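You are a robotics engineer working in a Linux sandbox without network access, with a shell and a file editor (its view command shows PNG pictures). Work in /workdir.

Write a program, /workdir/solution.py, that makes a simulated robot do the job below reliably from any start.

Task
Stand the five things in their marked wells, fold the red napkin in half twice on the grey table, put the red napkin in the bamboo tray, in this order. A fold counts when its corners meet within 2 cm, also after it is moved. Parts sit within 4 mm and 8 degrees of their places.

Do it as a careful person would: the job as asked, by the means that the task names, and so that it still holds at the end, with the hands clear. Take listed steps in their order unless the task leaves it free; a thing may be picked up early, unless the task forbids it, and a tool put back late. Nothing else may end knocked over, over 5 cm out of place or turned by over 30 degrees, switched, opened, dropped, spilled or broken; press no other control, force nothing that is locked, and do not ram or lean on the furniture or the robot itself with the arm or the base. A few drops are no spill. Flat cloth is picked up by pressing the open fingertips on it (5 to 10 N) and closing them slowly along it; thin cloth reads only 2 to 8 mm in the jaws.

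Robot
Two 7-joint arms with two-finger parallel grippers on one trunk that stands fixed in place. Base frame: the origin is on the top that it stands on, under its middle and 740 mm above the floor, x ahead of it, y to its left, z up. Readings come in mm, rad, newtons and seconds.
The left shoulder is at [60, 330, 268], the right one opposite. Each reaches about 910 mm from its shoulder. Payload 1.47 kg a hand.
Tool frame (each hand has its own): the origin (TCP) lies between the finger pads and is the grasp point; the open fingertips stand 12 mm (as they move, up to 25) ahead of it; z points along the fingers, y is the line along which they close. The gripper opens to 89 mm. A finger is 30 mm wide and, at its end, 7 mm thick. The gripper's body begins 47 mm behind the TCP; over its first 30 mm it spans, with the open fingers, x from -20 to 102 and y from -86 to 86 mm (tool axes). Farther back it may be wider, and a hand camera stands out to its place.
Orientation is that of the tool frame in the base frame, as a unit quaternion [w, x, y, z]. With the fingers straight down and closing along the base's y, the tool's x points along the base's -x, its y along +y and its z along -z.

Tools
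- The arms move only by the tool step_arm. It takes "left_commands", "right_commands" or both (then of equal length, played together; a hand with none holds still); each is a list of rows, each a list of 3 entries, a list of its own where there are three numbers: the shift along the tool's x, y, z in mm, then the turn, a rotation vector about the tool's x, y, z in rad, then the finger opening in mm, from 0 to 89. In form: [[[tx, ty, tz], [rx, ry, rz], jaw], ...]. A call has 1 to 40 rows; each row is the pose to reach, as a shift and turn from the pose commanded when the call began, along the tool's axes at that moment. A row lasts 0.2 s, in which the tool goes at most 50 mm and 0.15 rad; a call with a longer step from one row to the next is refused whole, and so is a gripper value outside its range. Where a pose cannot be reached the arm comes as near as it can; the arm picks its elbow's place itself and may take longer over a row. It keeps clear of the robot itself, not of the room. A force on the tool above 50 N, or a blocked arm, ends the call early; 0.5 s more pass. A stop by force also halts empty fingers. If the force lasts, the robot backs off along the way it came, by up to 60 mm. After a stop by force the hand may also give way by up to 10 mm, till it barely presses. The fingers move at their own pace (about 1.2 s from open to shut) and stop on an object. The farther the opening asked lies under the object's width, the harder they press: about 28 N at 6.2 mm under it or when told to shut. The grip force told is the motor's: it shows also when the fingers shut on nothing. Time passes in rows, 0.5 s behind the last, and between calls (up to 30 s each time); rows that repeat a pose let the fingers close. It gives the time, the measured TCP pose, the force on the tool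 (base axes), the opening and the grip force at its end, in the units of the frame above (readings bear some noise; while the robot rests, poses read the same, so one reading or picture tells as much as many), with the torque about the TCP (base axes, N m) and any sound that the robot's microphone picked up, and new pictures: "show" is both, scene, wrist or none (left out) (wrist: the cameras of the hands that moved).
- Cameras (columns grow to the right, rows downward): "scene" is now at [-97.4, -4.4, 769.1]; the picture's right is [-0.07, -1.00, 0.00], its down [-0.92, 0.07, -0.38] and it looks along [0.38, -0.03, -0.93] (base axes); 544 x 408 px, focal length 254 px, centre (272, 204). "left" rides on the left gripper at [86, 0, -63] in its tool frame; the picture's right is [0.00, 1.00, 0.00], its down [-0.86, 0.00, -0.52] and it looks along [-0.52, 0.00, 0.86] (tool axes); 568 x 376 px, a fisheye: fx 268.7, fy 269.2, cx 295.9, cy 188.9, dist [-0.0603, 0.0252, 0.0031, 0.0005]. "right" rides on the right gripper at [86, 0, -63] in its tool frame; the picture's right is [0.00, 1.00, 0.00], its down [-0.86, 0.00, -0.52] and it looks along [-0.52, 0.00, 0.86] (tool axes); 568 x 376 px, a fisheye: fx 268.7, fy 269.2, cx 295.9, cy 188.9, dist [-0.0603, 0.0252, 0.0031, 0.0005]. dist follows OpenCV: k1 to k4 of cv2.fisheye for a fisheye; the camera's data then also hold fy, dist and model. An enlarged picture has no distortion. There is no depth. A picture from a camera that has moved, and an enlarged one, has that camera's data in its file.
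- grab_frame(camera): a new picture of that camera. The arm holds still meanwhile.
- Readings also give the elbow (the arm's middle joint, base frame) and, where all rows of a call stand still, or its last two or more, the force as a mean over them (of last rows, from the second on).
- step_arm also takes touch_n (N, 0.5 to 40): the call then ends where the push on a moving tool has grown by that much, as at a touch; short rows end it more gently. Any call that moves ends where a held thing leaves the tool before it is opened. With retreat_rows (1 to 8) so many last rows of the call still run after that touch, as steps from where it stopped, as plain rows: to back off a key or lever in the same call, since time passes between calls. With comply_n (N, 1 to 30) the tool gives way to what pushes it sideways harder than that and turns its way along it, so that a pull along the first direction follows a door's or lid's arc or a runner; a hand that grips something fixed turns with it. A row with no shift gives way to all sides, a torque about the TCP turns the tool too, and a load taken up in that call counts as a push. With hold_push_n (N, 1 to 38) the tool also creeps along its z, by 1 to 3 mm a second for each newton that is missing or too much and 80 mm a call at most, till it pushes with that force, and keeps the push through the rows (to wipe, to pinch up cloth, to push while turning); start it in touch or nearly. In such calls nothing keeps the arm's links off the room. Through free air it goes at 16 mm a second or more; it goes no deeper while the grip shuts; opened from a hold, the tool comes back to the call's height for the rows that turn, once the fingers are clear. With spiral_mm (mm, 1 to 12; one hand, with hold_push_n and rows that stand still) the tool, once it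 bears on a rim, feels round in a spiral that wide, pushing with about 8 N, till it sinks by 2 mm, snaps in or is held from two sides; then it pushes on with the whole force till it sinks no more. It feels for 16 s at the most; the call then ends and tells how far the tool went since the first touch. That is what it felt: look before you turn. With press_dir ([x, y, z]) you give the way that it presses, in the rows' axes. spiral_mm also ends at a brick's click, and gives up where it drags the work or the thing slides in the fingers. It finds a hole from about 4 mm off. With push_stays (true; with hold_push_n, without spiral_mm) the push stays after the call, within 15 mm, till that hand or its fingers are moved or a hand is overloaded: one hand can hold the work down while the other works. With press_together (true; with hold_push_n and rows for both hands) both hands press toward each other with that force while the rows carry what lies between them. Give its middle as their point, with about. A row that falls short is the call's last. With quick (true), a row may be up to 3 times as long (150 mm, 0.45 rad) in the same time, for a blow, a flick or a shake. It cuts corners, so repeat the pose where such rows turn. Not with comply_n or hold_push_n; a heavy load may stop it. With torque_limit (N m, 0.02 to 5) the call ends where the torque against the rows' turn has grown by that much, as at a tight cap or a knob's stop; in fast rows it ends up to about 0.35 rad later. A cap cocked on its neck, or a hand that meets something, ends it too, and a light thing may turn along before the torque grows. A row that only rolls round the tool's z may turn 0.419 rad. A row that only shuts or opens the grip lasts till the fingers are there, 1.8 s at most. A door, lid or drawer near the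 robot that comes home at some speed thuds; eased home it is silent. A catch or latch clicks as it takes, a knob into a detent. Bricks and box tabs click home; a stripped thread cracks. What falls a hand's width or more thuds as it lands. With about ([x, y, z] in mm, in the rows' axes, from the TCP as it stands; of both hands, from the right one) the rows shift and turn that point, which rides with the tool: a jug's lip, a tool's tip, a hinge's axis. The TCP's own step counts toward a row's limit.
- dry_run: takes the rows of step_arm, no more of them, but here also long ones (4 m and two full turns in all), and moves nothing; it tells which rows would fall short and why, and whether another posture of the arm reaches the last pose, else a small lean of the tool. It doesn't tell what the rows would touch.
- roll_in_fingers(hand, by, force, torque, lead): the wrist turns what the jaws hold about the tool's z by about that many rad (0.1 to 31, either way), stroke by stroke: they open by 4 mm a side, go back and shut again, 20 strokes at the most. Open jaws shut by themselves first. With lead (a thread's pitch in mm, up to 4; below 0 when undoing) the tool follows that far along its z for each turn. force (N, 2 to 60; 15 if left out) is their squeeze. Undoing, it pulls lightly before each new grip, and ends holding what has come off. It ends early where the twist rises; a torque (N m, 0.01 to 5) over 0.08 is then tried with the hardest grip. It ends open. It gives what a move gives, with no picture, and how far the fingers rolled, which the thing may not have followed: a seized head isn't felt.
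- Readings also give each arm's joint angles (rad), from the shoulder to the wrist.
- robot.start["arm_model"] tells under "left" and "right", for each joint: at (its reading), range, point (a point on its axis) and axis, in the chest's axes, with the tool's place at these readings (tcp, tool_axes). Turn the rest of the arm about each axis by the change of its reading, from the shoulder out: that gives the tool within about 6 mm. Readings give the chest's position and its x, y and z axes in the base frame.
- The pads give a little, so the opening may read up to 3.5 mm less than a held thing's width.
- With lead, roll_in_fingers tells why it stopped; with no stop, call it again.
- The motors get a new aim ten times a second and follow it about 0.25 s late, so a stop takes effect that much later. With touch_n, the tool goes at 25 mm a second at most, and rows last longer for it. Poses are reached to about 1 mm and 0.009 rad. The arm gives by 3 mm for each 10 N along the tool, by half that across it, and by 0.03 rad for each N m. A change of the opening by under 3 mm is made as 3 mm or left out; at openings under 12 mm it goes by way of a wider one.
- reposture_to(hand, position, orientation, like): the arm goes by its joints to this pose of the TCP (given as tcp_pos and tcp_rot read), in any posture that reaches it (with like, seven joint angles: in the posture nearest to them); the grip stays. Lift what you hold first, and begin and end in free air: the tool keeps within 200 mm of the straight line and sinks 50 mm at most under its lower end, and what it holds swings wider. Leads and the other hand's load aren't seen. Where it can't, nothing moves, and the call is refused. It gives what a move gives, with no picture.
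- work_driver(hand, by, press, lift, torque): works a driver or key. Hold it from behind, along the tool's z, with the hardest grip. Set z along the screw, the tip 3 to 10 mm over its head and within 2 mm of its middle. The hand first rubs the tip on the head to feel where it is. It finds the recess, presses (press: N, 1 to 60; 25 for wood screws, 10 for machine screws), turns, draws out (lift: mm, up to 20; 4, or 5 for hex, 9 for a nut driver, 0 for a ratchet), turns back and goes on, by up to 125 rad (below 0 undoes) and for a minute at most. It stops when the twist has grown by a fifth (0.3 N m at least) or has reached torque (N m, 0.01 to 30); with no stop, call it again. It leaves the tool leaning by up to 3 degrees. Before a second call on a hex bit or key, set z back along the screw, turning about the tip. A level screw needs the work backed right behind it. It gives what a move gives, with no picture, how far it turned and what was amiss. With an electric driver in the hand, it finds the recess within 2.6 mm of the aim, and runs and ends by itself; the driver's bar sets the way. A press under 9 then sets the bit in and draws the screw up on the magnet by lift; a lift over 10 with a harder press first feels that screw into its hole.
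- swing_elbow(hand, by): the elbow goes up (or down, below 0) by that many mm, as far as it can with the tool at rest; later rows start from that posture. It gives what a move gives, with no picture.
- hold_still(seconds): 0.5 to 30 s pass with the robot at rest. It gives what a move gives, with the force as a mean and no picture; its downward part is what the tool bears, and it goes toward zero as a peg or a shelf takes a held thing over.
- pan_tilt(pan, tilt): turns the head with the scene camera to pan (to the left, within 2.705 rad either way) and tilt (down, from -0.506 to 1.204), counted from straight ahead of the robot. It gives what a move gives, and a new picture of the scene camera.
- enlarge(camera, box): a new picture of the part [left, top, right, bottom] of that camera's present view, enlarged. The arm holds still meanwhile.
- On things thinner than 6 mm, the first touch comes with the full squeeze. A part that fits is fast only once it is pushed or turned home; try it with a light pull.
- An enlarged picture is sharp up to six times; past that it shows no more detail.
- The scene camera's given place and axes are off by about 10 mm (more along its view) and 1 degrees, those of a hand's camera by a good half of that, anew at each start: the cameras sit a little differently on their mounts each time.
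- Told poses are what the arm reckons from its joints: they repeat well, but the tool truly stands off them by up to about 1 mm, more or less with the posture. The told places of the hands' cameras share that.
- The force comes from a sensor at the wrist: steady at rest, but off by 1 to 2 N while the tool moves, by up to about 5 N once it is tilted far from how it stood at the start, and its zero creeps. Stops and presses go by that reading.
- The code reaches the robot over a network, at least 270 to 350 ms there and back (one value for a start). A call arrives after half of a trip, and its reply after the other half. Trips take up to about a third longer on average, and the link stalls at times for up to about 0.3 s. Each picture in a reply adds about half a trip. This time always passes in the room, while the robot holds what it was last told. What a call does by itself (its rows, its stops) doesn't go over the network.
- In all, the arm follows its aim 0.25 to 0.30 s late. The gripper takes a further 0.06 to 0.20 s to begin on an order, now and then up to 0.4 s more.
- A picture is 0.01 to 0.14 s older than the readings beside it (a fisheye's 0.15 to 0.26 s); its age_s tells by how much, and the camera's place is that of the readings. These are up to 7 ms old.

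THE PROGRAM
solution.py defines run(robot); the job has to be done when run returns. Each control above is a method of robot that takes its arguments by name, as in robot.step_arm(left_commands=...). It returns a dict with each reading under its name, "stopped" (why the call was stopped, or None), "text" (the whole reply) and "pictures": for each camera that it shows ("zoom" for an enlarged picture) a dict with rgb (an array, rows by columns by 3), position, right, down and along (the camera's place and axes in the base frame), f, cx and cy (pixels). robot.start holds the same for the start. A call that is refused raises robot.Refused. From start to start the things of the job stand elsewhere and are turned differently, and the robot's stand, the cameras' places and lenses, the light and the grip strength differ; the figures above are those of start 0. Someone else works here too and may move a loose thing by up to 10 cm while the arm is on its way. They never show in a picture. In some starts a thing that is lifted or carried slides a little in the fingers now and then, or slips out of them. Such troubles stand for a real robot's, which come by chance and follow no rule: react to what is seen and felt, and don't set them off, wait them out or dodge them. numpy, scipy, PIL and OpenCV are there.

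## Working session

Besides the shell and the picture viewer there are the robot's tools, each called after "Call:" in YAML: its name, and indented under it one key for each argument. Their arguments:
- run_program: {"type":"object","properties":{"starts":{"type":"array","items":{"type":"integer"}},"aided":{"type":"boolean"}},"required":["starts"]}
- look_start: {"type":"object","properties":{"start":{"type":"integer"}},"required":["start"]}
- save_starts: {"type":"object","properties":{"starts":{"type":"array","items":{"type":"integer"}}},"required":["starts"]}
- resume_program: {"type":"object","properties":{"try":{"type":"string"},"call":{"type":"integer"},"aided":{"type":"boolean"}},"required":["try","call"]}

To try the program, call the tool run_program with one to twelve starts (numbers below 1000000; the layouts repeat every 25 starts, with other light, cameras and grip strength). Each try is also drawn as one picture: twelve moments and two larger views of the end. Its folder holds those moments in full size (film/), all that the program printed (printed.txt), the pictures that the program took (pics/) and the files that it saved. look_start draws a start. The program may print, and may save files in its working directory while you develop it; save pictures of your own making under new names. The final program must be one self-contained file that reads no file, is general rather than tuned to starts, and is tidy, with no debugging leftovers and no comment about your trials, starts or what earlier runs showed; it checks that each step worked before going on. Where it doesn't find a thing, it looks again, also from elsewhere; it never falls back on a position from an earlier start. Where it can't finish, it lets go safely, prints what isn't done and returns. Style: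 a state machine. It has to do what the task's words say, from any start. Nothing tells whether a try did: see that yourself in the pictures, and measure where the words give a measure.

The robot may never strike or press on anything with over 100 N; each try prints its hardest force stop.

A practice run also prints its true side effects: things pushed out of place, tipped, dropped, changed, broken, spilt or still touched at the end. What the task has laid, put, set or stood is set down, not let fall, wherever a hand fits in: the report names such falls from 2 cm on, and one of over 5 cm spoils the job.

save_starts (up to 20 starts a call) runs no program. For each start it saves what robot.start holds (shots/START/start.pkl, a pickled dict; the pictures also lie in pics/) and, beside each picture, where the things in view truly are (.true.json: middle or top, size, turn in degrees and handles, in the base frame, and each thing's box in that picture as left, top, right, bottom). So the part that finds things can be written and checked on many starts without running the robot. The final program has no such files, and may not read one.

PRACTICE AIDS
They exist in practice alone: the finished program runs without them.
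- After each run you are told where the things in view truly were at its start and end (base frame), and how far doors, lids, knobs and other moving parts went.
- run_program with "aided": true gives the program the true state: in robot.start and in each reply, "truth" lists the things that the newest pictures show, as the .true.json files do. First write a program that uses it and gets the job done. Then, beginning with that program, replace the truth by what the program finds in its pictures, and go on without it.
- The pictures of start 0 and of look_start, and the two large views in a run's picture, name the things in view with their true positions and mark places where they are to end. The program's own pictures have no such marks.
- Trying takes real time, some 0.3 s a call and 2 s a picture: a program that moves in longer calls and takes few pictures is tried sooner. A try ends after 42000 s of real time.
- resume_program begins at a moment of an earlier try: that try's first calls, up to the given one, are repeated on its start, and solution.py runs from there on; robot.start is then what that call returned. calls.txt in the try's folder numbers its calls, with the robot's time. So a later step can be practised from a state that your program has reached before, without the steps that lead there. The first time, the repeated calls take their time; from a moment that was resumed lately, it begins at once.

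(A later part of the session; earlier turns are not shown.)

```bash
cd /workdir; cat src/f_job.py
```

```text
# ---------------------------------------------------------------- the job

# Poses of the right hand from which its camera looks.
LOOKOUTS = (pose_of((323, -200), 315, PI, 0.3), pose_of((450, -80), 320, PI, 0.54),
            pose_of((323, 100), 315, PI, 0.3))
OVERVIEWS = (pose_of((510, -330), 250, 2.85, 0.92), pose_of((440, -540), 260, 2.05, 0.92),
             pose_of((450, -100), 260, -2.1, 0.92))
WELL_VIEWS = (((-50, -20), 130, -0.3, 0.0), ((-90, -60), 140, 1.7, 0.6), ((-10, -40), 170, 2.97, 0.54))

TABLE_FRONT = 495.0
FOLD_OPENING = 46.0
FOLD_DRIFT = 0.0
MOST_TROUBLES = 14
MOST_SPREADS = 12


class Job:
    """The state machine: each state is a method that returns the next one."""

    def __init__(self, robot):
        self.rig = Rig(robot)
        self.troubles = 0
        self.tray = None                # x, y, turn
        self.wells = {}                 # label: number of its well
        self.waiting = list(KINDS)      # the things that are not in their wells yet
        self.places = {}                # kind: where it stands on the table
        self.held = None                # the thing in the right hand
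        self.grip = None                # the pose in which it was gripped
        self.upright = None             # its axis, in the tool frame
        self.spreads = 0
        self.folds = 0
        self.crease = None              # the way from the napkin's middle to its newest fold
        self.outline = None
        self.tips = []
        self.marks = None               # the line to fold along, or the folded napkin's corners
        self.stowed = False

    def run(self):
        state = self.locate_tray
        while state:
            try:
                state = state()
            except (Trouble, self.rig.robot.Refused) as trouble:
                print("Trouble:", trouble)
                self.troubles += 1
                state = self.recover if self.troubles <= MOST_TROUBLES + 2 else None
        self.report()

    def report(self):
        undone = [f"the {kind.name} is not in its well" for kind in self.waiting]
        undone += ["the napkin is not folded twice"] * (self.folds < 2)
        undone += ["the napkin is not in the tray"] * (not self.stowed)
        print("Not done: " + "; ".join(undone) + "." if undone else "The job is done.")

    # ---- after trouble

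    def recover(self):
        """Sets down what the hands hold, lifts them clear, and starts over from looking."""
        rig = self.rig
        if self.held and self.still_held():
            self.put_back()
        self.held = None
        if any(holds_cloth(rig, hand) for hand in HANDS):
            self.lay_down()
        for hand in HANDS:
            if rig.gap(hand) < 80:
                rig.set_jaws([hand], min(89.0, max(30.0, rig.gap(hand) + 14)))
        rig.play(rig.lines({hand: [hovering(rig.pose(hand))] for hand in HANDS}, 25))
        return self.locate_tray if self.troubles < MOST_TROUBLES else None

    def still_held(self):
        return abs(self.rig.gap("right") - 2 * self.held.radius + 1) < 4.5

    def put_back(self):
        """Stands the held thing where it was taken from."""
        rig, pose = self.rig, self.rig.pose("right")
        way = carry_poses(self.held, self.grip, self.well_of(self.held), pose[3])
        lifted = raised(pose, max(0.0, way[0][2] - pose[2]))
        by_the_middle = [way[1]] if pose[1] > way[1][1] else []
        rig.move({"right": [lifted, *by_the_middle, way[0], raised(self.grip, 30)]}, 30)
        rig.feel({"right": [raised(self.grip, -8)]}, 3, 3)

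    def lay_down(self):
        """Lowers cloth that still hangs in the fingers onto the free part of the table."""
        rig = self.rig
        stage = {hand: rig.pose(hand) for hand in HANDS if holds_cloth(rig, hand)}
        if max(pose[2] for pose in stage.values()) > 70:
            for hand in set(HANDS) - set(stage):
                rig.play(rig.lines({hand: [raised(rig.pose(hand), 60)]}))
                rig.park_left() if hand == "left" else rig.travel(hand, ASIDE)
            shift = (STRIP_X, self.free_limit() - 170) - middle_of(stage)
            high = {hand: raised(pose, max(0.0, 330 - pose[2])) for hand, pose in stage.items()}
            stage = {hand: shifted(pose, shift) for hand, pose in high.items()}
            low = {hand: pose_of(pose, 110, pose[3]) for hand, pose in stage.items()}
            rig.play(rig.lines(goals_of(high, stage, low), 35))
        rig.feel({hand: [pose_of(rig.pose(hand), OVER_CLOTH + 5, rig.pose(hand)[3])] for hand in stage}, 5, 5)

    # ---- the tray

    def locate_tray(self):
        self.rig.park_left()
        for pose in (*LOOKOUTS[::-1], *OVERVIEWS):
            self.rig.travel("right", pose, 89)
            tray = find_tray(self.rig.look("right"))
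            if tray is not None:
                if self.tray is None or length((tray - self.tray) * (1, 1, 150)) > 14:
                    self.tray = tray
                return self.measure_wells if self.waiting else self.survey_napkin
        raise Trouble("the tray does not show")

    def measure_wells(self):
        """Sees the empty wells from three sides, which also tells how the hand's camera sits."""
        rig, sightings, fix = self.rig, [], self.rig.fix["right"]
        empty = [self.wells[kind.label] for kind in self.waiting] if self.wells else list(range(5))
        for offset, z, heading, pitch in WELL_VIEWS:
            pose = pose_of(on_tray(self.tray, offset), z, heading + self.tray[2], pitch)
            rig.travel("right", hovering(pose) if len(empty) < 5 else pose, 89)
            wells, reach = on_tray(self.tray, WELLS), 14 if sightings or self.wells else 35
            around = corners_of(wells.min(0) - reach - 25, wells.max(0) + reach + 25)
            view = rig.look("right", at_height(around, WELL_TOP))
            found = find_wells(view, self.tray, empty, reach)
            if len(found) >= (1 if self.wells else 3):
                sightings.append((view, list(found), view.project(at_height(list(found.values()), WELL_TOP))))
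                self.tray, rig.fix["right"], miss = calibrate(sightings, self.tray, fix, bool(self.wells))
                if miss > 3:
                    rig.fix["right"] = fix
                    raise Trouble("the wells do not lie in their row")
        if len(sightings) < (1 if self.wells else 3):
            raise Trouble("the wells do not show")
        self.wells = self.wells or read_labels(view, self.tray)
        return self.survey_things

    def well_of(self, kind):
        return on_tray(self.tray, WELLS[self.wells[kind.label]])

    # ---- the five things

    def survey_things(self):
        """Finds the things that still stand on the table."""
        views, plan = [], Plan((40, -560), (540, 100), 2.0)
        free = ((length(plan.places) > 120) & (beyond_tray(self.tray, plan.places) > 5)
                & (length(plan.places - self.rig.arms["right"].foot) > 75))
        for pose in (*OVERVIEWS, *LOOKOUTS[:2]):
            self.rig.travel("right", pose, 89)
            views.append(self.rig.look("right"))
            if len(views) > 1:
                self.places = find_things(views, self.waiting, plan, free)
                if len(self.places) == len(self.waiting):
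                    break
        if not self.places:
            raise Trouble(f"the {self.waiting[0].name} does not show")
        return self.pick

    def approach(self):
        """Brings the open hand near a thing that it can grip. Returns its kind, hold and heading."""
        rig, placing = self.rig, PLACING_HEADING + self.tray[2]
        for kind, place in self.places.items():
            ways = ways_to_grip(rig.arms["right"], kind, self.places, self.well_of(kind), placing)
            for hold, heading in islice(ways, 12):
                grip = grip_pose(hold, place, 0.0, heading)
                try:
                    rig.travel("right", approach_pose(grip), kind.opening)
                except Trouble:
                    continue
                carry = carry_poses(hold, grip, self.well_of(kind), placing)
                if rig.reaches({"right": [raised(grip, 40), grip, *carry[:2]]}):
                    return kind, hold, heading
        raise Trouble("there is no way to grip a thing")

    def pick(self):
        rig = self.rig
        kind, hold, heading = self.approach()
        place = trace_top(rig.look("right"), kind, self.places[kind], 0.0, 12.0)
        if place is None:
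            raise Trouble(f"the {kind.name} is not where it was seen")
        self.grip = grip_pose(hold, place, 0.0, heading)
        rig.move({"right": [raised(self.grip, 60), self.grip]}, 22)
        rig.set_jaws(["right"], 2 * kind.radius - 8)
        self.held, self.upright = hold, rig.measured("right")[1].T @ UP
        if not self.still_held():
            raise Trouble(f"the {kind.name} is not in the fingers")
        return self.carry

    def carry(self):
        way = carry_poses(self.held, self.grip, self.well_of(self.held), PLACING_HEADING + self.tray[2])
        self.rig.move({"right": way}, 35)
        if not self.still_held():
            raise Trouble(f"the {self.held.name} has left the fingers")
        return self.place

    def aim_at_well(self):
        """The pose that has the held thing's foot over its well, from one picture of both."""
        rig, kind = self.rig, self.held
        number, pose = self.wells[kind.label], rig.pose("right")
        top = pose[:2] + kind.reach * unit(pose[3])
        view = rig.look("right", np.vstack([
            at_height(top + ring(8) * (kind.top + 10), CARRY_HEIGHT + kind.height),
            at_height(self.well_of(kind) + ring(8) * (kind.top + 20), WELL_TOP)]))
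        well = find_wells(view, self.tray, [number], 6).get(number)
        top = trace_top(view, kind, top, CARRY_HEIGHT, 6.0, np.ones(view.rgb.shape[:2], np.float32))
        if well is None or top is None:
            raise Trouble(f"the {kind.name} and its well do not both show")
        self.tray[:2] += well - self.well_of(kind)
        foot = top - kind.height * (rig.measured("right")[1] @ self.upright)[:2]
        return shifted(pose, well - foot)

    def place(self):
        """Lowers the thing by touch; where it meets the rim, it is tried a little to each side."""
        rig, kind, above = self.rig, self.held, self.aim_at_well()
        low = raised(above, WELL_TOP + 8 - CARRY_HEIGHT)
        seat = raised(above, TRAY_FLOOR - CARRY_HEIGHT)
        rig.move({"right": [above, raised(low, 10)]}, 25)
        for offset in ((0, 0), *(2.0 * ring(6))):
            rig.move({"right": [shifted(low, offset)]}, 5)
            rig.feel({"right": [raised(shifted(seat, offset), -4)]}, 2.5, 3)
            if not self.still_held():
                raise Trouble(f"the {kind.name} has left the fingers")
            if rig.measured("right")[0][2] - seat[2] < 8:
                rig.set_jaws(["right"], 2 * kind.radius + 12)
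                rig.move({"right": [shifted(above, offset)]}, 25)
                return self.check_seat
            rig.move({"right": [shifted(low, offset)]}, 10)
        raise Trouble(f"the {kind.name} does not go into its well")

    def check_seat(self):
        """Looks for the thing's top over its well, from farther back if it does not show."""
        rig, kind, self.held = self.rig, self.held, None
        pose = rig.pose("right")
        for back, up in ((0, 0), (40, 20), (20, 70)):
            rig.travel("right", raised(shifted(pose, -back * unit(pose[3])), up), 89 if back else None)
            top = trace_top(rig.look("right"), kind, self.well_of(kind), TRAY_FLOOR, 5.0)
            if top is not None and length(top - self.well_of(kind)) < 5:
                self.waiting = [other for other in self.waiting if other.name != kind.name]
                return self.survey_things if self.waiting else self.survey_napkin
        raise Trouble(f"the {kind.name} does not show in its well")

    # ---- the napkin

    def free_limit(self):
        """The y up to which the table is free for the napkin."""
        return min(100.0, on_tray(self.tray, corners_of(-TRAY_SIZE / 2, TRAY_SIZE / 2))[:, 1].min() - 35)

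    def safe_ways(self, plans):
        """The ways to carry out the plans that keep the hands off the tray and what stands in it."""
        seated = np.c_[at_height(on_tray(self.tray, WELLS), 52), WELL_RADII + 10]
        rim = evenly(on_tray(self.tray, corners_of(*TRAY_OPEN)), 5.0)
        return roomiest(self.rig, [plan for plan in plans if all(
            pose[0] < TABLE_FRONT - 8 and length(rim - pose[:2]).min() > 34
            for pose in plan.pinches.values())], seated)

    def napkin_outlines(self, poses, count):
        """The napkin's outline from that many of the poses."""
        self.rig.park_left()
        outlines = []
        for pose in (*poses, *OVERVIEWS):
            self.rig.travel("right", pose, 89)
            outline = napkin_outline(self.rig.look("right"))
            outlines += [] if outline is None else [outline]
            if len(outlines) == count:
                return outlines
        raise Trouble("the napkin does not show")

    def survey_napkin(self):
        """Checks the folds that were made; without any, finds a line to fold along or tips to spread by."""
        if self.folds:
            self.outline, = self.napkin_outlines(LOOKOUTS[1:], 1)
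            self.marks = folded_corners(self.outline, self.folds)
            if self.marks is not None:
                return self.fold_again if self.folds == 1 else self.stow
            self.folds = 0
        first, self.outline, last = self.napkin_outlines(LOOKOUTS, 3)
        self.tips = tips_of(self.outline, (first, last))
        self.marks = middle_line(self.outline, self.tips)
        if self.marks is not None:
            return self.fold_once
        return self.spread if self.spreads < MOST_SPREADS else None

    def ways_to_spread(self):
        """By two tips that may end one edge; failing that, by one tip or by the middle."""
        limit = self.free_limit()
        for first, second in likely_edges(self.outline, self.tips)[:6]:
            yield from self.safe_ways(spreadings(first, second, limit))[:2]
        for tip in sorted(self.tips, key=lambda tip: -tip.trust):
            yield from self.safe_ways(draggings(corner_pinch(tip, 1), limit))[:1]
        yield from self.safe_ways(draggings(pose_of(self.outline.mean(0), OVER_CLOTH, PI / 2), limit))

    def spread(self):
        """Hangs the napkin from its tips, pulls it taut and lays it out on the table."""
        rig = self.rig
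        self.spreads += 1
        plan = take_up_position(rig, self.ways_to_spread())
        hands = list(plan.pinches)
        take_hold(rig, plan.pinches, PINCH_OPENING)
        stages = plan.course.lifting(plan.pinches, plan.apart)
        carry_cloth(rig, stages, 45)
        rig.feel(goals_of(widened(stages[-1], plan.widest + 12)), 4, 3)
        hanging = widened(stages[-1], length(span_of({hand: rig.pose(hand) for hand in hands})) - 6)
        carry_cloth(rig, plan.course.laying(hanging), 35)
        smooth_out(rig, hands)
        lift_off(rig, hands)
        return self.survey_napkin

    def reach_for(self, plans):
        """Brings the hands over the flat napkin, and checks that it still lies as it was seen."""
        ways = self.safe_ways(plans)
        if not ways:
            return None
        plan = take_up_position(self.rig, ways)
        if has_moved(self.rig.look("right"), self.outline):
            raise Trouble("the napkin is not where it was seen")
        return plan

    def fold_once(self):
        """Lifts the napkin by its middle line and lays it down doubled."""
        plan = self.reach_for(halvings(self.marks, (STRIP_X, self.free_limit() - 200), -PI / 2))
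        if plan is None:
            return self.spread
        take_hold(self.rig, plan.pinches, 36)
        self.folds, self.crease = 1, plan.course.way
        lay_doubled(self.rig, plan, 22)
        return self.survey_napkin

    def fold_again(self):
        """Does the same across. The hand at the fold goes first: it raises both layers for the other."""
        rig, corners = self.rig, from_side(self.marks, self.crease)
        ends = corners.reshape(2, 2, 2).mean(1)
        plan = self.reach_for(halvings(ends, (425, min(-25, self.free_limit() - 85)), 0.0))
        if plan is None:
            self.folds = 0
            return self.survey_napkin
        first, second = sorted(HANDS, key=lambda hand: length(plan.pinches[hand][:2] - ends[0]))
        across = unit(angle_of(corners[1] - corners[0]))
        drift = FOLD_DRIFT * across * np.sign(across[0])
        take_hold(rig, {first: plan.pinches[first]}, FOLD_OPENING, drift)
        rig.move({first: [raised(rig.pose(first), 15)]})
        take_hold(rig, {second: plan.pinches[second]}, FOLD_OPENING, drift)
        self.folds, self.crease = 2, plan.course.way
        lay_doubled(rig, plan, 22)
        return self.survey_napkin

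    def stow(self):
        """Takes the folded napkin by its fold, one finger pinning it, and lays it in the tray."""
        corners = from_side(self.marks, self.crease)
        inward = unit(angle_of(corners[1] - corners[0]) + PI / 2)
        plan = self.reach_for(halvings(corners[:2] + 8 * inward, on_tray(self.tray, (114, -24)), self.tray[2],
                                       floor=TRAY_FLOOR, drag=28))
        if plan is None:
            raise Trouble("there is no way to bring the napkin to the tray")
        take_hold(self.rig, plan.pinches, 40, 22 * inward)
        lay_doubled(self.rig, plan, 6)
        return self.check_tray

    def check_tray(self):
        outline, = self.napkin_outlines(LOOKOUTS[::-1], 1)
        self.stowed = beyond_tray(self.tray, outline).max() < 5 and folded_corners(outline, 2) is not None
        return None if self.stowed else self.survey_napkin


def run(robot):
    Job(robot).run()
```

```bash
cd /workdir; cat src/b_vision.py src/c_things.py
```

```text
# ---------------------------------------------------------------- cameras

CAMERA_PLACE = np.array([86.0, 0.0, -63.0])
CAMERA_AXES = np.array([[0, 1, 0], [-0.8555, 0, -0.5178], [-0.5178, 0, 0.8555]])
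STRAIGHT_DOWN = 0.544   # the pitch at which a hand's camera looks straight down


class View:
    """A picture and its camera. fix is the camera's true shift and turn on its mount."""

    def __init__(self, picture, fix, hand=None):
        self.picture, self.hand = picture, hand
        self.rgb = np.asarray(picture["rgb"], np.float32)
        self.focal = np.array([picture["f"], picture.get("fy", picture["f"])], float)
        self.centre = np.array([picture["cx"], picture["cy"]], float) - 0.5
        self.dist = picture["dist"] if picture.get("model") == "fisheye" else None
        self.mount(fix)

    def mount(self, fix):
        told = np.array([self.picture[name] for name in ("right", "down", "along")], float)
        self.place = np.array(self.picture["position"], float) + fix[:3] @ told
        self.axes = matrix_of(fix[3:]).T @ told

    def project(self, points):
        local = (points - self.place) @ self.axes.T
        flat = local[..., :2] / np.maximum(local[..., 2:], 1.0)
        if self.dist is not None:
            radius = np.maximum(length(flat), 1e-9)
            slant = np.arctan(radius)
            bent = slant * np.polyval([*self.dist[::-1], 1.0], slant ** 2)
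            flat = flat * (bent / radius)[..., None]
        return flat * self.focal + self.centre

    def sample(self, image, points, outside=0):
        """The image's values where a two-dimensional array of points is seen."""
        return cv2.remap(image, self.project(points).astype(np.float32), None, cv2.INTER_LINEAR,
                         borderValue=(outside,) * 4)

    def open_part(self):
        """1 where the picture shows the room, 0 where it shows the hand or lies off the lens."""
        mask = np.ones(self.rgb.shape[:2], np.float32)
        if self.dist is not None:
            rows, columns = np.indices(mask.shape)
            mask[np.hypot(columns - self.centre[0], rows - self.centre[1]) > 1.04 * self.focal[0]] = 0
        if self.hand is not None:
            place, axes, opening = self.hand
            half, tip = opening / 2, FINGERTIP + 2 - 11 * (opening / 89) ** 3
            boxes = [((-17, 17), (side * (half - 2), side * (half + wide)), ends)
                     for side in (-1, 1) for wide, ends in ((14, (-25, tip)), (38, (-60, tip - 44)))]
            for box in boxes + [((-20, 24), (-90, 90), (-70, -45))]:
                corners = np.stack(np.meshgrid(*[np.linspace(*ends, 3) for ends in box]), -1)
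                pixels = self.project(corners.reshape(-1, 3) @ axes.T + place)
                cv2.fillConvexPoly(mask, cv2.convexHull(np.clip(pixels, -9e3, 9e3).astype(np.int32)), 0)
        return mask


class Plan:
    """A square grid of places in a level plane; rows run along x and columns along y."""

    def __init__(self, low, high, cell):
        self.low, self.cell = np.array(low, float), cell
        lines = [np.arange(a, b, cell) for a, b in zip(low, high)]
        self.places = np.stack(np.meshgrid(*lines, indexing="ij"), -1)

    def draw(self, view, image, z, outside=0):
        return view.sample(image, at_height(self.places, z), outside)

    def place_of(self, pixels):
        """Places of (column, row) pairs."""
        return self.low + np.asarray(pixels, float)[..., ::-1] * self.cell

    def pixel_of(self, places):
        return ((np.asarray(places, float) - self.low) / self.cell)[..., ::-1]


def blurred(image, sigma):
    return cv2.GaussianBlur(image, (0, 0), sigma)


def trace_circle(view, image, middle, z, radius, reach, rising=False, mask=None):
    """Follows a level circle's edge, looking reach to either side of where it is expected.

    Returns its middle, its radius and the share of its round that was seen as an edge.
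    rising asks for an image that grows brighter outward.
    """
    ways, middle = ring(72), np.array(middle, float)
    mask = view.open_part() if mask is None else mask
    share = 0.0
    for span in (reach, max(reach / 2.5, 1.2), 1.2):
        offsets = np.linspace(-span, span, 41)
        points = at_height(middle + ways[:, None] * (radius + offsets)[:, None], z)
        slope = np.gradient(view.sample(image, points).reshape(72, 41, -1), offsets, axis=1)
        slope = slope.mean(-1) if rising else length(slope)
        slope[:, [0, -1]] = 0
        best = slope.argmax(1)
        usable = (view.sample(mask, points).min(1) > 0.99) & (slope.max(1) > 1.5) & (best > 1) & (best < 39)
        if usable.sum() < 12:
            return middle, radius, 0.0
        design, edges = np.c_[ways, np.ones(72)][usable], offsets[best][usable]
        weights, change = np.ones(len(edges)), np.zeros(3)
        for scale in (span, span / 2, span / 4, 0.35, 0.35):
            change = np.linalg.solve((design.T * weights) @ design + np.diag([0.05, 0.05, 2.0]),
                                     (design.T * weights) @ edges)
            weights = 1 / (1 + ((edges - design @ change) / scale) ** 2) ** 2
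        middle, radius = middle + change[:2], radius + change[2]
        share = np.sum(np.abs(edges - design @ change) < 0.6) / 72
    return middle, radius, share


# ---------------------------------------------------------------- tray

TRAY_SIZE = np.array([300.0, 258.0])
TRAY_RIM = 20.0
TRAY_FLOOR = 5.0
TRAY_OPEN = np.array([[-64.0, -123.0], [144.0, 123.0]])    # the open part, from the tray's middle
WELL_TOP = 21.5
WELLS = np.array([[-112.0, y] for y in (-100.0, -54.0, -6.0, 39.0, 90.0)])
WELL_RADII = np.array([16.0, 16.0, 18.0, 13.0, 28.0])


def on_tray(tray, points):
    """Base-frame places of points given in the frame of a tray at (x, y, turn)."""
    return tray[:2] + turned(points, tray[2])


def beyond_tray(tray, places):
    """How far places lie outside the tray; below zero they lie within it."""
    return (np.abs(turned(places - tray[:2], -tray[2])) - TRAY_SIZE / 2).max(-1)


def corners_of(low, high):
    return np.array([low, [high[0], low[1]], high, [low[0], high[1]]], float)


def find_tray(view):
    """The tray's rough (x, y, turn): a yellow rectangle of its size with no yellow round it."""
    plan = Plan((-20, -400), (680, 660), 5.0)
    red, green, blue = np.moveaxis(plan.draw(view, blurred(view.rgb, 1.0), TRAY_RIM) + 8, -1, 0)
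    tint = np.log(np.sqrt(red * green) / blue)
    grey = np.median(tint[np.abs(plan.places - (250, 0)).max(-1) < 220])
    yellow = ((tint - grey > 0.22) & (green > 0.62 * red) & (green > 45)).astype(np.float32)
    offsets = Plan((-225, -225), (226, 226), 5.0).places
    best = (0.0, None)
    for turn in np.radians(np.arange(-24, 25, 3)):
        beyond = beyond_tray(np.array([0, 0, turn]), offsets)
        inner, outer = beyond < 0, (beyond > 0) & (beyond < 30)
        pattern = (inner / inner.sum() - 0.8 * outer / outer.sum()).astype(np.float32)
        score = cv2.filter2D(yellow, -1, pattern, borderType=cv2.BORDER_CONSTANT)
        if score.max() > best[0]:
            best = score.max(), np.r_[plan.places.reshape(-1, 2)[score.argmax()], turn]
    return best[1] if best[0] > 0.5 else None


def find_wells(view, tray, wanted, reach):
    """Middles of the wanted wells, by number, that are seen within reach of where they were."""
    light = blurred(view.rgb[..., :2].mean(-1), 0.8)
    mask = view.open_part()
    middles = on_tray(tray, WELLS)
    margin = reach + 45
    plan = Plan(middles.min(0) - margin, middles.max(0) + margin, 1.0)
    flat = blurred(np.log(plan.draw(view, light, WELL_TOP) + 10), 1.5)
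    clear = cv2.erode(plan.draw(view, mask, WELL_TOP), np.ones((9, 9)))
    slopes = np.array(np.gradient(flat)) * clear
    slopes *= 0.03 / np.maximum(np.hypot(*slopes), 0.03)
    offsets = Plan((-32, -32), (33, 33), 1.0).places
    rims = {}
    for i in wanted:
        band = np.exp(-0.5 * (length(offsets) - WELL_RADII[i]) ** 2)
        outward = offsets / np.maximum(length(offsets), 1)[..., None] * (band / band.sum())[..., None]
        rims[i] = sum(cv2.filter2D(slopes[k].astype(np.float32), -1, outward[..., k]) for k in (0, 1))
    shifts = Plan((-reach, -reach), (reach + 1, reach + 1), 1.0).places
    broad = {i: cv2.dilate(rim, np.ones((7, 7))) + rim for i, rim in rims.items()}
    best = (-np.inf, middles)
    for turn in np.radians(np.arange(-6, 7, 2)):
        row = middles[2] + turned(middles - middles[2], turn)
        score = sum(cv2.remap(broad[i], plan.pixel_of(row[i] + shifts).astype(np.float32), None, 1)
                    for i in wanted) - 0.01 * abs(turn)
        if score.max() > best[0]:
            best = score.max(), row + shifts.reshape(-1, 2)[score.argmax()]
    found = {}
    for i in wanted:
        near = np.where(length(plan.places - best[1][i]) < 7, rims[i], -1)
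        guess = plan.places.reshape(-1, 2)[near.argmax()]
        middle, radius, share = trace_circle(view, light, guess, WELL_TOP, WELL_RADII[i], 3.0, True, mask)
        if share > 0.5 and abs(radius / WELL_RADII[i] - 1) < 0.12:
            found[i] = middle
    return found


def word_slimness(view, tray, well):
    """Length over height of the word that is printed beside a well."""
    cells = Plan((-84, WELLS[well, 1] - 23), (-66, WELLS[well, 1] + 23), 0.4).places
    light = view.sample(view.rgb.mean(-1), at_height(on_tray(tray, cells), WELL_TOP))
    paper = cv2.morphologyEx(blurred(light, 1.0), cv2.MORPH_CLOSE, np.ones((11, 11)))
    ink = 1 - blurred(light, 1.0) / np.maximum(paper, 1)
    across, along = cells[ink > 0.45 * np.percentile(ink, 98)].T
    return np.ptp(np.percentile(along, [3, 97])) / max(np.ptp(np.percentile(across, [8, 92])), 1.0)


def read_labels(view, tray):
    """The well for each label. Three go by their size; PEPPER is a slimmer word than SALT."""
    salt, pepper = sorted((0, 1), key=lambda well: word_slimness(view, tray, well))
    return {"SALT": salt, "PEPPER": pepper, "OIL": 2, "PICKS": 3, "WATER": 4}


def calibrate(sightings, tray, fix, known):
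    """Fits the tray's place, and the camera's mount unless it is known, to the wells as seen.

    sightings lists (view, well numbers, pixels). Returns the tray, the camera's fix and
    the largest miss in mm.
    """
    def misses(values):
        found = []
        for view, numbers, pixels in sightings:
            view.mount(values[3:])
            wells = at_height(on_tray(values[:3], WELLS[numbers]), WELL_TOP)
            found.append((view.project(wells) - pixels) * (view.place[2] - WELL_TOP) / view.focal)
        return np.concatenate(found).ravel()

    guess = np.r_[tray, fix]
    spread = np.r_[100, 100, 0.1, np.array([5, 5, 8, 0.01, 0.01, 0.01]) * (0.02 if known else 1)]
    fit = least_squares(lambda values: np.r_[misses(values) / 0.5, (values - guess) / spread],
                        guess, x_scale=spread)
    return fit.x[:3], fit.x[3:], np.abs(misses(fit.x)).max()


# ---------------------------------------------------------------- the five things

@dataclass(frozen=True)
class Kind:
    """A thing's shape, its look and where it is gripped."""
    name: str
    label: str      # of its well
    radius: float   # where it is gripped
    height: float
    top: float      # radius of its top
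    shade: tuple    # its side against the table: log brightness, log red/green, log blue/green
    grip: float     # height of the TCP on it
    reach: float    # how far the TCP stands short of its axis

    @property
    def opening(self):
        return 2 * self.radius + 18


KINDS = (Kind("toothpick case", "PICKS", 12, 72, 12.3, (-0.75, -0.18, 0.16), 66, 13),
         Kind("water cup", "WATER", 28.5, 72, 29.2, (-0.5, 0.0, 0.0), 74, 11),
         Kind("oil cruet", "OIL", 17, 76, 12.4, (-0.75, -0.13, -0.38), 54, 13),
         Kind("pepper shaker", "PEPPER", 15, 63, 14.2, (-1.05, 0.0, 0.0), 58, 14),
         Kind("salt shaker", "SALT", 15, 63, 14.2, (-0.1, 0.04, -0.07), 58, 14))
GRIP_PITCH = 0.8
PLACING_HEADING = 2.07  # from the tray's x axis; leaves the fingers room among the wells
CARRY_HEIGHT = 95.0     # of a carried thing's foot
LEAST_SCORE = 0.15


def shades_of(view):
    """Log brightness, log red/green and log blue/green of each pixel, against the table's grey."""
    red, green, blue = np.moveaxis(np.log(blurred(view.rgb, 0.7) + 5), -1, 0)
    shades = np.stack([(red + green + blue) / 3, red - green, blue - green], -1)
    table = Plan((120, -420), (480, 80), 8.0)
    samples = table.draw(view, shades, 0)[table.draw(view, view.open_part(), 0) > 0.99]
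    unred = samples[:, 1] < np.percentile(samples[:, 1], 10) + 0.25
    return shades - np.median(samples[unred], axis=0)


def ring_evidence(image, seen, radius):
    """For each cell of a plan, how fully edges run round it at that many cells."""
    along_x, along_y = np.gradient(blurred(image, 0.7), axis=(0, 1))
    xx, yy, xy = [(a * b).sum(-1) for a, b in ((along_x,) * 2, (along_y,) * 2, (along_x, along_y))]
    weight = seen / (xx + yy + 0.05 ** 2)
    offsets = Plan((-int(radius) - 3,) * 2, (int(radius) + 4,) * 2, 1.0).places
    band = np.exp(-0.5 * ((length(offsets) - radius) / 0.7) ** 2)
    twice = 2 * np.arctan2(offsets[..., 1], offsets[..., 0])
    return (cv2.filter2D((xx - yy) * weight, -1, band * np.cos(twice))
            + cv2.filter2D(2 * xy * weight, -1, band * np.sin(twice))) / band.sum()


def standing_scores(views, kinds, plan, floor=0.0):
    """How well each kind's top edge and side shade fit at each place of the plan."""
    scores = {kind: np.full(plan.places.shape[:2], 0.3 * np.log(0.1)) for kind in kinds}
    counts = {kind: np.full(plan.places.shape[:2], 0.3) for kind in kinds}
    for view in views:
        shades, mask = shades_of(view), view.open_part()
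        sides = [plan.draw(view, shades, floor + z) for z in (22, 30, 38)]
        for kind in kinds:
            top = floor + kind.height
            seen = cv2.erode(plan.draw(view, mask, top), np.ones((5, 5)))
            edge = ring_evidence(plan.draw(view, shades, top), seen, kind.top / plan.cell)
            match = np.mean([1 / (1 + (((side - kind.shade) / (0.4, 0.13, 0.15)) ** 2).sum(-1))
                             for side in sides], axis=0)
            fit = blurred(edge * (0.2 + 0.8 * match), 0.6)
            scores[kind] += seen * np.log(np.maximum(fit, 0.02))
            counts[kind] += seen
    return {kind: np.exp(scores[kind] / counts[kind]) for kind in kinds}


def find_things(views, kinds, plan, free):
    """Places of those of the kinds that stand on the plan's free cells, no two in one spot."""
    choices = []
    for kind, score in standing_scores(views, kinds, plan).items():
        score *= free
        peaks = [(LEAST_SCORE, kind, None)]
        while len(peaks) < 4 and score.max() > LEAST_SCORE:
            place = plan.places.reshape(-1, 2)[score.argmax()]
            peaks.append((score.max(), kind, place))
            score[length(plan.places - place) < 22] = 0
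        choices.append(peaks)

    def worth(choice):
        standing = [(kind, place) for _, kind, place in choice if place is not None]
        apart = all(length(p - q) > a.radius + b.radius - 4 for (a, p), (b, q) in combinations(standing, 2))
        return apart * sum(score for score, _, _ in choice)

    return {kind: place for _, kind, place in max(product(*choices), key=worth) if place is not None}


def trace_top(view, kind, place, floor, reach, mask=None):
    """The middle of a thing's top, if its round edge shows within reach of the place."""
    shades, z = blurred(np.log(view.rgb + 10), 0.6), floor + kind.height
    mask = view.open_part() if mask is None else mask
    plan = Plan(place - reach - kind.top - 6, place + reach + kind.top + 6, 1.0)
    evidence = ring_evidence(2 * plan.draw(view, shades, z), plan.draw(view, mask, z), kind.top)
    guess = plan.places.reshape(-1, 2)[np.argmax(evidence * (length(plan.places - place) < reach))]
    middle, radius, share = trace_circle(view, 60 * shades, guess, z, kind.top, 3.0, mask=mask)
    return middle if share > 0.55 and abs(radius / kind.top - 1) < 0.17 else None


def grip_pose(kind, place, floor, heading):
    """The hand's pose that grips a thing whose foot is at that place and height."""
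    return pose_of(place - kind.reach * unit(heading), floor + kind.grip, heading, GRIP_PITCH)


def clearance(pose, opening, others):
    """The least room between the hand and the other things, given as (kind, place, floor)."""
    points = hand_points(opening) @ axes_of(pose).T + pose[:3]
    room = [np.hypot(np.maximum(length(points[:, :2] - place) - kind.radius, 0),
                     np.maximum(points[:, 2] - floor - kind.height, 0)).min()
            for kind, place, floor in others]
    return min(room, default=np.inf)


def approach_pose(grip):
    """From here the hand's camera sees the thing that it is about to grip."""
    return raised(shifted(grip, -25 * unit(grip[3])), 68)


def carry_poses(kind, grip, well, heading):
    """From the grip up, round the robot's trunk, to where the well shows beyond the thing."""
    behind = well - (2.3 * kind.top + 30) * unit(heading)
    return [raised(grip, CARRY_HEIGHT), grip_pose(kind, (max(grip[0], 310), -50), CARRY_HEIGHT, heading),
            grip_pose(kind, behind, CARRY_HEIGHT, heading)]


def ways_to_grip(arm, kind, places, well, placing_heading):
    """Grips by which the thing can be taken to its well, the best first, as (hold, heading)."""
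    others = [(other, at, 0.0) for other, at in places.items() if other is not kind]
    rated = []
    for slant, shy in product(np.radians(np.arange(-176, 177, 8)), (0, 4)):
        hold, heading = replace(kind, reach=kind.reach + shy), angle_of(places[kind] - arm.foot) + slant
        grip = grip_pose(hold, places[kind], 0.0, heading)
        room = clearance(grip, kind.opening, others)
        if room > 3 and arm.foot_room(grip, kind.opening) > FOOT_ROOM:
            rated.append((min(room, 20) - 3 * abs(slant - 1.6) - 3 * shy, hold, heading, grip))
    for _, hold, heading, grip in sorted(rated, key=lambda way: -way[0]):
        stops = [approach_pose(grip), grip, *carry_poses(hold, grip, well, placing_heading)]
        joints = arm.posture(stops[0])
        poses = [pose for a, b in zip(stops, stops[1:]) for pose in steps_between(a, b, 60, 0.3)]
        if joints is not None and arm.follow(joints, poses) is not None:
            yield hold, heading
```

```bash
cd /workdir; cat src/d_cloth.py; cat dev/log.py dev/fixed.py dev/trace.py dev/v1.py dev/q.py dev/lib.py dev/fix.py; ls runs; ls runs/041_start0 | head -30
```

```text
# ---------------------------------------------------------------- the napkin

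CLOTH_PLAN = Plan((20, -520), (560, 480), 1.0)
OUTLINE_STEP = 2.0
SIDE = 332.0            # of the open napkin


def redness_of(view):
    """Above zero where a pixel has the napkin's colour; yellow and brown stay below."""
    shades = shades_of(view)
    return shades[..., 1] + np.minimum(shades[..., 2], 0.1)


def evenly(loop, step):
    """A closed line, drawn anew with points about step apart."""
    loop = np.vstack([loop, loop[:1]])
    run = np.r_[0, np.cumsum(length(np.diff(loop, axis=0)))]
    stops = np.linspace(0, run[-1], int(run[-1] / step), endpoint=False)
    return np.stack([np.interp(stops, run, loop[:, k]) for k in (0, 1)], -1)


def area_of(loop):
    """The area within a closed line; below zero if it runs clockwise."""
    return cv2.contourArea(np.asarray(loop, np.float32), True)


def red_patches(view, z):
    """1 for each cell of the plan that shows the napkin's colour at that height."""
    red = CLOTH_PLAN.draw(view, redness_of(view) * view.open_part(), z)
    level = np.clip(0.45 * cv2.dilate(red, np.ones((7, 7))), 0.17, 0.6)
    return cv2.morphologyEx((red > level).astype(np.uint8), cv2.MORPH_CLOSE, np.ones((3, 3)))


def has_moved(view, outline):
    """Whether the napkin shows well beyond the outline that it had."""
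    outside = np.ones(CLOTH_PLAN.places.shape[:2], np.uint8)
    cv2.fillPoly(outside, [CLOTH_PLAN.pixel_of(outline).round().astype(np.int32)], 0)
    beyond = cv2.distanceTransform(outside, cv2.DIST_L2, 3)
    return np.sum(red_patches(view, 2.0) & red_patches(view, 20.0) & (beyond > 8) & (beyond < 60)) > 600


def napkin_outline(view, z=1.0):
    """The outline of the largest red patch at that height, anticlockwise, or None."""
    loops = cv2.findContours(red_patches(view, z), cv2.RETR_EXTERNAL, cv2.CHAIN_APPROX_NONE)[0]
    loop = max(loops, key=cv2.contourArea, default=None)
    if loop is None or cv2.contourArea(loop) < 8000:
        return None
    loop = evenly(CLOTH_PLAN.place_of(loop[:, 0]), OUTLINE_STEP)
    return loop if area_of(loop) > 0 else loop[::-1]


def fit_line(points):
    """A point on the best line, its direction from the first point on, and the points' scatter."""
    middle = points.mean(0)
    way = np.linalg.svd(points - middle, full_matrices=False)[2][0]
    way = way * np.sign(way @ (points[-1] - points[0]))
    return middle, way, float(np.std((points - middle) @ [-way[1], way[0]]))


def crossing(one, other):
    """Where two lines meet, each given as a point and a direction."""
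    along = np.linalg.lstsq(np.array([one[1], -other[1]]).T, other[0] - one[0], rcond=None)[0]
    return one[0] + along[0] * one[1]


def distances(points, loop):
    return length(points[:, None] - loop).min(1)


@dataclass
class Tip:
    """A place where the outline juts out. trust is 1 for a flat, square corner of the cloth."""
    place: np.ndarray
    edges: dict     # the ways in which the outline runs on (1) and back (-1) from it
    trust: float
    index: int      # in the outline


def tips_of(outline, others):
    """The outline's tips. The outlines from other views part from it where the cloth is raised."""
    before, after = outline - np.roll(outline, 10, 0), np.roll(outline, -10, 0) - outline
    bend = wrap(np.arctan2(after[:, 1], after[:, 0]) - np.arctan2(before[:, 1], before[:, 0]))
    tips = []
    while len(tips) < 8 and bend.max() > 0.3:
        best = bend.argmax()
        near = np.roll(outline, 20 - best, 0)[:41]
        bend[np.arange(best - 20, best + 21) % len(bend)] = 0
        arrival, departure = fit_line(near[:17]), fit_line(near[-17:])
        skew = wrap(angle_of(departure[1]) - angle_of(arrival[1])) - PI / 2
        bluntness = distances(crossing(arrival, departure)[None], near)[0]
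        parallax = np.mean([distances(near[10:31], other).mean() for other in others])
        doubts = np.array([skew / 0.3, bluntness / 5, max(arrival[2], departure[2]) / 1.2, parallax / 2])
        place = crossing(arrival, departure) if bluntness < 6 else near[20]
        edges = {1: angle_of(departure[1]), -1: angle_of(-arrival[1])}
        tips.append(Tip(place, edges, 1 / (1 + doubts @ doubts / 2), best))
    return tips


def likely_edges(outline, tips):
    """Pairs of tips, in their order on the outline; those most like the ends of one edge come first."""
    def likeness(pair):
        first, second = pair
        run = (second.index - first.index) % len(outline) * OUTLINE_STEP
        return np.sqrt(first.trust * second.trust) * (0.05 + 1 / (1 + ((run - SIDE) / 30) ** 2))

    pairs = [pair for pair in permutations(tips, 2) if 170 < length(pair[0].place - pair[1].place) < SIDE + 15]
    return sorted(pairs, key=likeness, reverse=True)


def square_of(outline):
    """The four corners, anticlockwise, of the four-sided figure that best fits the outline,
    and how far the outline strays from it."""
    box = cv2.boxPoints(cv2.minAreaRect(outline.astype(np.float32))).astype(float)
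    corners = box if area_of(box) > 0 else box[::-1]
    for _ in range(2):
        ends = [length(outline - corner).argmin() for corner in corners]
        sides = [np.roll(outline, -a, 0)[:(b - a) % len(outline)] for a, b in zip(ends, np.roll(ends, -1))]
        if min(len(side) for side in sides) < 25:
            return corners, np.inf
        lines = [fit_line(side[3:-3]) for side in sides]
        corners = np.array([crossing(lines[i - 1], lines[i]) for i in range(4)])
    frame = evenly(corners, OUTLINE_STEP)
    return corners, max(distances(outline, frame).max(), distances(frame, outline).max())


def middle_line(outline, tips):
    """The ends of the line that halves the napkin, measured off from a side that lies smooth, or None."""
    half, found = int(SIDE / 2 / OUTLINE_STEP), []
    for first, second in permutations(tips, 2):
        edge = np.roll(outline, -first.index, 0)[:(second.index - first.index) % len(outline)]
        if not 0.9 < len(edge) / 2 / half < 1.15:
            continue
        sides = (np.roll(outline[::-1], first.index, 0)[:half + 15], np.roll(outline, -second.index, 0)[:half + 15])
        lines = [fit_line(points[3:-3]) for points in (edge, *sides)]
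        flaws = np.array([(length(second.place - first.place) - SIDE) / 10,
                          *[line[2] / 3 for line in lines], *[lines[0][1] @ line[1] / 0.12 for line in lines[1:]],
                          *[0.25 / tip.trust for tip in (first, second)]])
        ends = [side[np.abs(length(side - tip.place) - SIDE / 2).argmin()]
                for side, tip in zip(sides, (first, second))]
        if np.abs(flaws).max() < 1:
            found.append((flaws @ flaws, np.array(ends)))
    return min(found, key=lambda entry: entry[0])[1] if found and area_of(outline) > 0.8 * SIDE ** 2 else None


def folded_corners(outline, folds):
    """The outline's corners if it has the shape that so many folds give, or None."""
    corners, stray = square_of(outline)
    sides = np.sort(length(corners - np.roll(corners, 1, 0)))
    wanted = np.array([1, 1, 3 - folds, 3 - folds]) * SIDE / 2
    return corners if stray < 12 and np.abs(sides - wanted - 2).max() < 14 else None


def from_side(corners, way):
    """The corners, beginning with the two of the side that lies farthest along that way."""
    return np.roll(corners, -np.argmax((corners + np.roll(corners, -1, 0)) @ unit(way)), 0)
import sys, pickle, time, traceback
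np.set_printoptions(precision=2, suppress=True, linewidth=170)
class Logged:
    """dev wrapper: logs calls"""
    def __init__(s, robot):
        s.r = robot; s.start = robot.start; s.Refused = robot.Refused; s.n = 0; s.f = open('calls.log', 'w'); s.truth = robot.start.get('truth'); s.t0=time.time()
        if 'right' not in s.start.get('pictures', {}):
            s.start = dict(s.start); s.start['pictures'] = pickle.load(open('/workdir/shots/0/start.pkl', 'rb'))['pictures']
    nap = None
    def __getattr__(s, name):
        def call(**kw):
            r = getattr(s.r, name)(**kw); s.n += 1
            if r.get('truth'): s.truth = r['truth']
            o = {k: (len(v) if k.endswith('commands') else v) for k, v in kw.items() if k not in ('like', 'orientation')}
            line = f"{s.n} {name} {o} real {time.time()-s.t0:.0f}"
            if 'right_tcp_pos' in r:
                hs = [h for h in HANDS if h + '_commands' in kw or kw.get('hand') == h]
                line += f" t={r['clock']} " + ' '.join(f"|{h[0]} {r[h+'_tcp_pos']} F{r[h+'_force']} gap {r[h+'_finger_gap']} gf {r[h+'_grip_force']}" for h in hs) + f" {r['stopped']}"
            keys = ('clock','left_','right_','chest','head','left joints','right joints','left elbow','right elbow')
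            if name not in ('enlarge','grab_frame'):
                for l in r['text'].split('\n'):
                    if l and not l.startswith(keys) and 'every row is in reach' not in l: line += '\n      > ' + l[:330]
            print(line, file=s.f, flush=True)
            return r
        return call
    def true(s, name):
        for t in s.truth or []:
            if t['name'] == name: return t
def keep(name, obj):
    pickle.dump(obj, open(name + '.pkl', 'wb'))
VIEWS = []
_look = Rig.look
def look_logged(self, camera, around=None):
    v = _look(self, camera, around)
    VIEWS.append(dict(picture=dict(v.picture, rgb=cv2.imencode('.png', np.asarray(v.picture['rgb'], np.uint8))[1]), hand=v.hand, fix=self.fix[camera].copy(), camera=camera, truth=self.robot.truth, n=self.robot.n, tag=getattr(self, 'tag', '')))
    return v
Rig.look = look_logged
def dev_run(main):
    def run(robot):
        sys.stdout = open('log.txt', 'w', buffering=1)
        try: main(Logged(robot))
        except Exception: traceback.print_exc(file=sys.stdout)
        for i in range(0, len(VIEWS), 70): keep('views' + (str(i // 70) if i else ''), VIEWS[i:i + 70])
    return run
FIX = np.array([-0.509118227774085, -0.3332856295032247, 4.849446023231955, -0.0005752898568385023, -0.0035865180177959916, -0.00399600990095742]); TRAY_Y = 270
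BASE = 23
# dev: traces states and key functions
def _wrap_state(name):
    f = getattr(Job, name)
    def g(self, *a):
        self.rig.tag = name; print('STATE', name, self.rig.reading['clock'], 'call', self.rig.robot.n)
        return f(self, *a)
    g.__name__ = name; setattr(Job, name, g)
for _n in 'recover locate_tray measure_wells survey_things pick carry place check_seat survey_napkin spread fold_once fold_again stow check_tray lay_down stand_up'.split():
    if hasattr(Job, _n): _wrap_state(_n)
def _corners(robot):
    t = robot.true('red napkin')
    return None if t is None else np.array(t['own_corners'])
_outl = Job.napkin_outlines
def _outl2(self, *a):
    o = _outl(self, *a); t = self.rig.robot.true('red napkin')
    if t:
        c = np.array(t['own_corners']); print('   TRUE', c.astype(int).tolist(), t['lies_open'], 'top', t['top_z'], 'max', length(c[:, None] - c).max().round())
    sq, stray = square_of(o[len(o) // 2]); print('   square', sq.round().astype(int).tolist(), 'sides', length(sq - np.roll(sq, 1, 0)).round(), 'stray', round(stray, 1))
    self.rig.robot.nap = t
    return o
Job.napkin_outlines = _outl2
_pinch = pinch_cloth
def pinch_cloth(rig, pinches, *a, **k):
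    t = getattr(rig.robot, 'nap', None)
    if isinstance(t, dict):
        c = np.array(t['own_corners'])
        print('   pinch', a, {h: (p[:2].round().tolist(), float(round(p[3], 1)), 'corner', int(length(c[:, :2] - p[:2]).argmin()), round(length(c[:, :2] - p[:2]).min())) for h, p in pinches.items()})
    try: _pinch(rig, pinches, *a, **k)
    finally: print('   pinched', [rig.gap(h) for h in pinches])
_feel = Rig.feel
def _feel2(self, goals, *a):
    r = _feel(self, goals, *a)
    print('   feel', r, [(self.measured(h)[0].round(1).tolist(), float(round(self.measured(h)[0][2] - goals[h][-1][2], 1)), self.force(h).tolist()) for h in goals]); return r
Rig.feel = _feel2
_tt = trace_top
def trace_top(view, kind, place, floor, *a):
    r = _tt(view, kind, place, floor, *a); print('   top', kind.label, floor, None if r is None else r - place); return r
def main(robot):
    job = Job(robot)
    if 'VARY' in globals(): VARY(robot)
    if robot.start['clock'] > 5:
        job.rig.fix['right'] = FIX; job.waiting = []; job.tray = np.array([300.5, TRAY_Y, 0.]); job.wells = {'x': 0}
        job.locate_tray = RESUME(job) if 'RESUME' in globals() else job.locate_tray
    job.run()
run = dev_run(main)
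import os
def VARY(robot):
    global FOLD_DRIFT
    s = int(os.getcwd().split('start')[-1]); FOLD_DRIFT = (0.0, 12.0, 23.0)[s % 3]; print('FOLD_DRIFT', FOLD_DRIFT)
_rec = Job.recover
def recover(self):
    held = self.held; lost = held and not self.still_held()
    nxt = _rec(self)
    if lost:
        self.rig.tag = 'lost'
        for pose in (*OVERVIEWS, *LOOKOUTS):
            self.rig.travel('right', pose, 89); self.rig.look('right')
        print('LOST', self.rig.robot.true(held.name))
        if self.rig.robot.true(held.name).get('tilt', 90) > 20: return None
    return nxt
Job.recover = recover
MOST_SPREADS = 6
import json
def pop_queue():
    lines = open('/workdir/dev/queue.txt').read().strip().split('\n')
    open('/workdir/dev/queue.txt', 'w').write('\n'.join(lines[1:]) + '\n')
    print('PARAMS', lines[0]); return eval('dict(' + lines[0] + ')')
def corners_now(rig, what):
    rig.robot.grab_frame(camera='scene'); t = rig.robot.true('red napkin'); c = np.array(t['own_corners'])
    print('  ', what, c.astype(int).tolist(), 'top', t['top_z'], 'max', length(c[:, None] - c).max().round(), 'gaps', [rig.gap(h) for h in HANDS], 'Fy', [float(rig.force(h)[1]) for h in HANDS], 'call', rig.robot.n); return c
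def laying2(course, hanging, drag):
    drop = course.drop; run = drop + drag
    return [{hand: course.leaning(hand, pose[:2] + ahead * unit(course.way), course.floor + z, pose[3], course.lean * ahead / run) for hand, pose in hanging.items()}
            for ahead, z in ((0, drop + 48), (drag * 0.45, drop + 24), (drag + 25, drop - 5), (run - 25, 55), (run, 37))]
def handle(rig, plans, opening, force=7, aside=22, drift=(0, 0), slack=0, drag=45, first=None, up=0, release=26, **_):
    plan = take_up_position(rig, roomiest(rig, plans))
    if first:
        pinch_cloth(rig, {first: plan.pinches[first]}, opening, force, drift)
        if up: rig.move({first: [raised(rig.pose(first), up)]})
        corners_now(rig, 'first')
        pinch_cloth(rig, {h: p for h, p in plan.pinches.items() if h != first}, opening, force, drift)
    else: pinch_cloth(rig, plan.pinches, opening, force, drift)
    corners_now(rig, 'pinched')
    course = replace(plan.course, end=plan.course.end + (45 - drag) * unit(plan.course.way))
    stages = course.lifting({h: shifted(p, drift) for h, p in plan.pinches.items()}, plan.apart - slack); carry_cloth(rig, stages, 25)
    rig.robot.grab_frame(camera='left'); corners_now(rig, 'hanging')
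    carry_cloth(rig, laying2(course, stages[-1], drag), 25)
    rig.set_jaws(HANDS, release); lift_off(rig, HANDS, aside * unit(plan.course.way))
    rig.robot.grab_frame(camera='left'); corners_now(rig, 'LAID')
def main(robot):
    P = pop_queue()
    rig = Rig(robot); rig.fix['right'] = FIX; rig.tag = 'nap'
    if P['what'] == 'lay':
        rig.jaw = dict.fromkeys(HANDS, 0.0); hanging = {h: rig.pose(h) for h in HANDS}; hanging = {h: pose_of(p, p[2], PI / 2 * np.sign(p[3])) for h, p in hanging.items()}
        course = Course(np.zeros(2), 0, 150, PI / 2, P['lean'])
        stages = [{h: course.leaning(h, p[:2] + (ahead, 0), z, p[3], P['lean'] * share) for h, p in hanging.items()} for ahead, z, share in P['path']]
        print('   last', stages[-1]); carry_cloth(rig, stages, 25); rig.robot.grab_frame(camera='left'); corners_now(rig, 'in hand')
        rig.set_jaws(HANDS, 26); lift_off(rig, HANDS, (P.get('aside', 22), 0)); rig.robot.grab_frame(camera='left'); corners_now(rig, 'LAID'); return
    rig.park_left(); rig.travel('right', LOOKOUTS[1], 89)
    o = napkin_outline(rig.look('right')); q = square_of(o)[0]
    if P['what'] == 'fold':
        i = length(q - np.roll(q, -1, 0)).argmax(); q = np.roll(q, -i, 0)
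        handle(rig, halvings(np.array([q[:2].mean(0), q[2:].mean(0)]) + (P.get('bias', 0), 0), (410, -50), 0), **P)
    else:
        i = (q + np.roll(q, -1, 0))[:, 0].argmax(); q = np.roll(q, -i, 0)
        handle(rig, halvings(q[:2] - (P.get('inside', 8), 0), (414, TRAY_Y - 24), 0, 5.0), **P)
run = dev_run(main)
import pickle,json,time,glob,sys
for f in sorted(glob.glob('src/*.py')): exec(open(f).read())
np.set_printoptions(precision=2, suppress=True, linewidth=170)
def load(p): return pickle.load(open(p,'rb'))
def things(s):
    th={}
    for c in ['scene','left','right']:
        for t in json.load(open(f'shots/{s%25}/pics/000_{c}.true.json'))['things']: th.setdefault(t['name'],t)
    return th
def view(d,fix=None): return View(d['picture'],d['fix'] if fix is None else fix,d['hand'])
def save(im,name='a'): cv2.imwrite(f'pics/{name}.png',np.clip(im,0,255).astype('u1')[:,:,::-1])
def tile(ims,cols):
    H=max(i.shape[0] for i in ims);W=max(i.shape[1] for i in ims)
    ims=[np.pad(i,((0,H-i.shape[0]),(0,W-i.shape[1]),(0,0))) for i in ims]
    while len(ims)%cols: ims.append(ims[0]*0)
    return np.vstack([np.hstack(ims[i:i+cols]) for i in range(0,len(ims),cols)])
S0=load('shots/0/start.pkl'); ARMS={h:Arm(S0['arm_model'][h],np.array(S0['chest position'])) for h in HANDS}

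def views_of(run):
    V=[d for f in sorted(glob.glob(f'runs/{run}/views*.pkl')) for d in load(f)]
    for d in V:
        if d['picture']['rgb'].ndim<3: d['picture']['rgb']=cv2.imdecode(d['picture']['rgb'],1)
    return V
import sys,pickle,numpy as np
exec(open('dev/lib.py').read())
run=sys.argv[1]; V=load(f'runs/{run}/views.pkl'); s=int(run.split('start')[1])
ty=320 if s%25 in (3,5,23) else 220 if s%25 in (11,14,15) else 270
open('dev/fixed.py','w').write(f"FIX = np.array({V[-1]['fix'].tolist()}); TRAY_Y = {ty}\n")
002_start1
004_start0
005_start0
006_start10
006_start15
006_start3
006_start7
007_start3
008_start7
009_start0
009_start1
009_start3
010_start15
011_start0
011_start11
011_start12
011_start14
011_start19
011_start2
011_start20
011_start22
011_start23
011_start24
011_start5
011_start8
012_start0
012_start14
012_start22
012_start5
013_start0
014_start0
014_start14
014_start22
014_start23
014_start5
014_start8
015_start0
015_start22
016_start5
017_start5
018_start5
019_start0
019_start1
019_start11
019_start13
019_start2
019_start4
019_start6
019_start9
020_start0
021_start0
022_start0
023_start0
024_start0
025_start0
026_start0
027_start0
028_start0
029_start0
030_start0
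031_start0
032_start0
033_start0
034_start0
035_start0
036_start0
037_start0
038_start0
039_start0
040_start0
041_start0
041_start11
041_start13
041_start14
041_start17
041_start19
041_start20
041_start3
041_start4
041_start9
calls.log
calls.txt
film
film.png
log.txt
pics
printed.txt
solution.py
views.pkl
```

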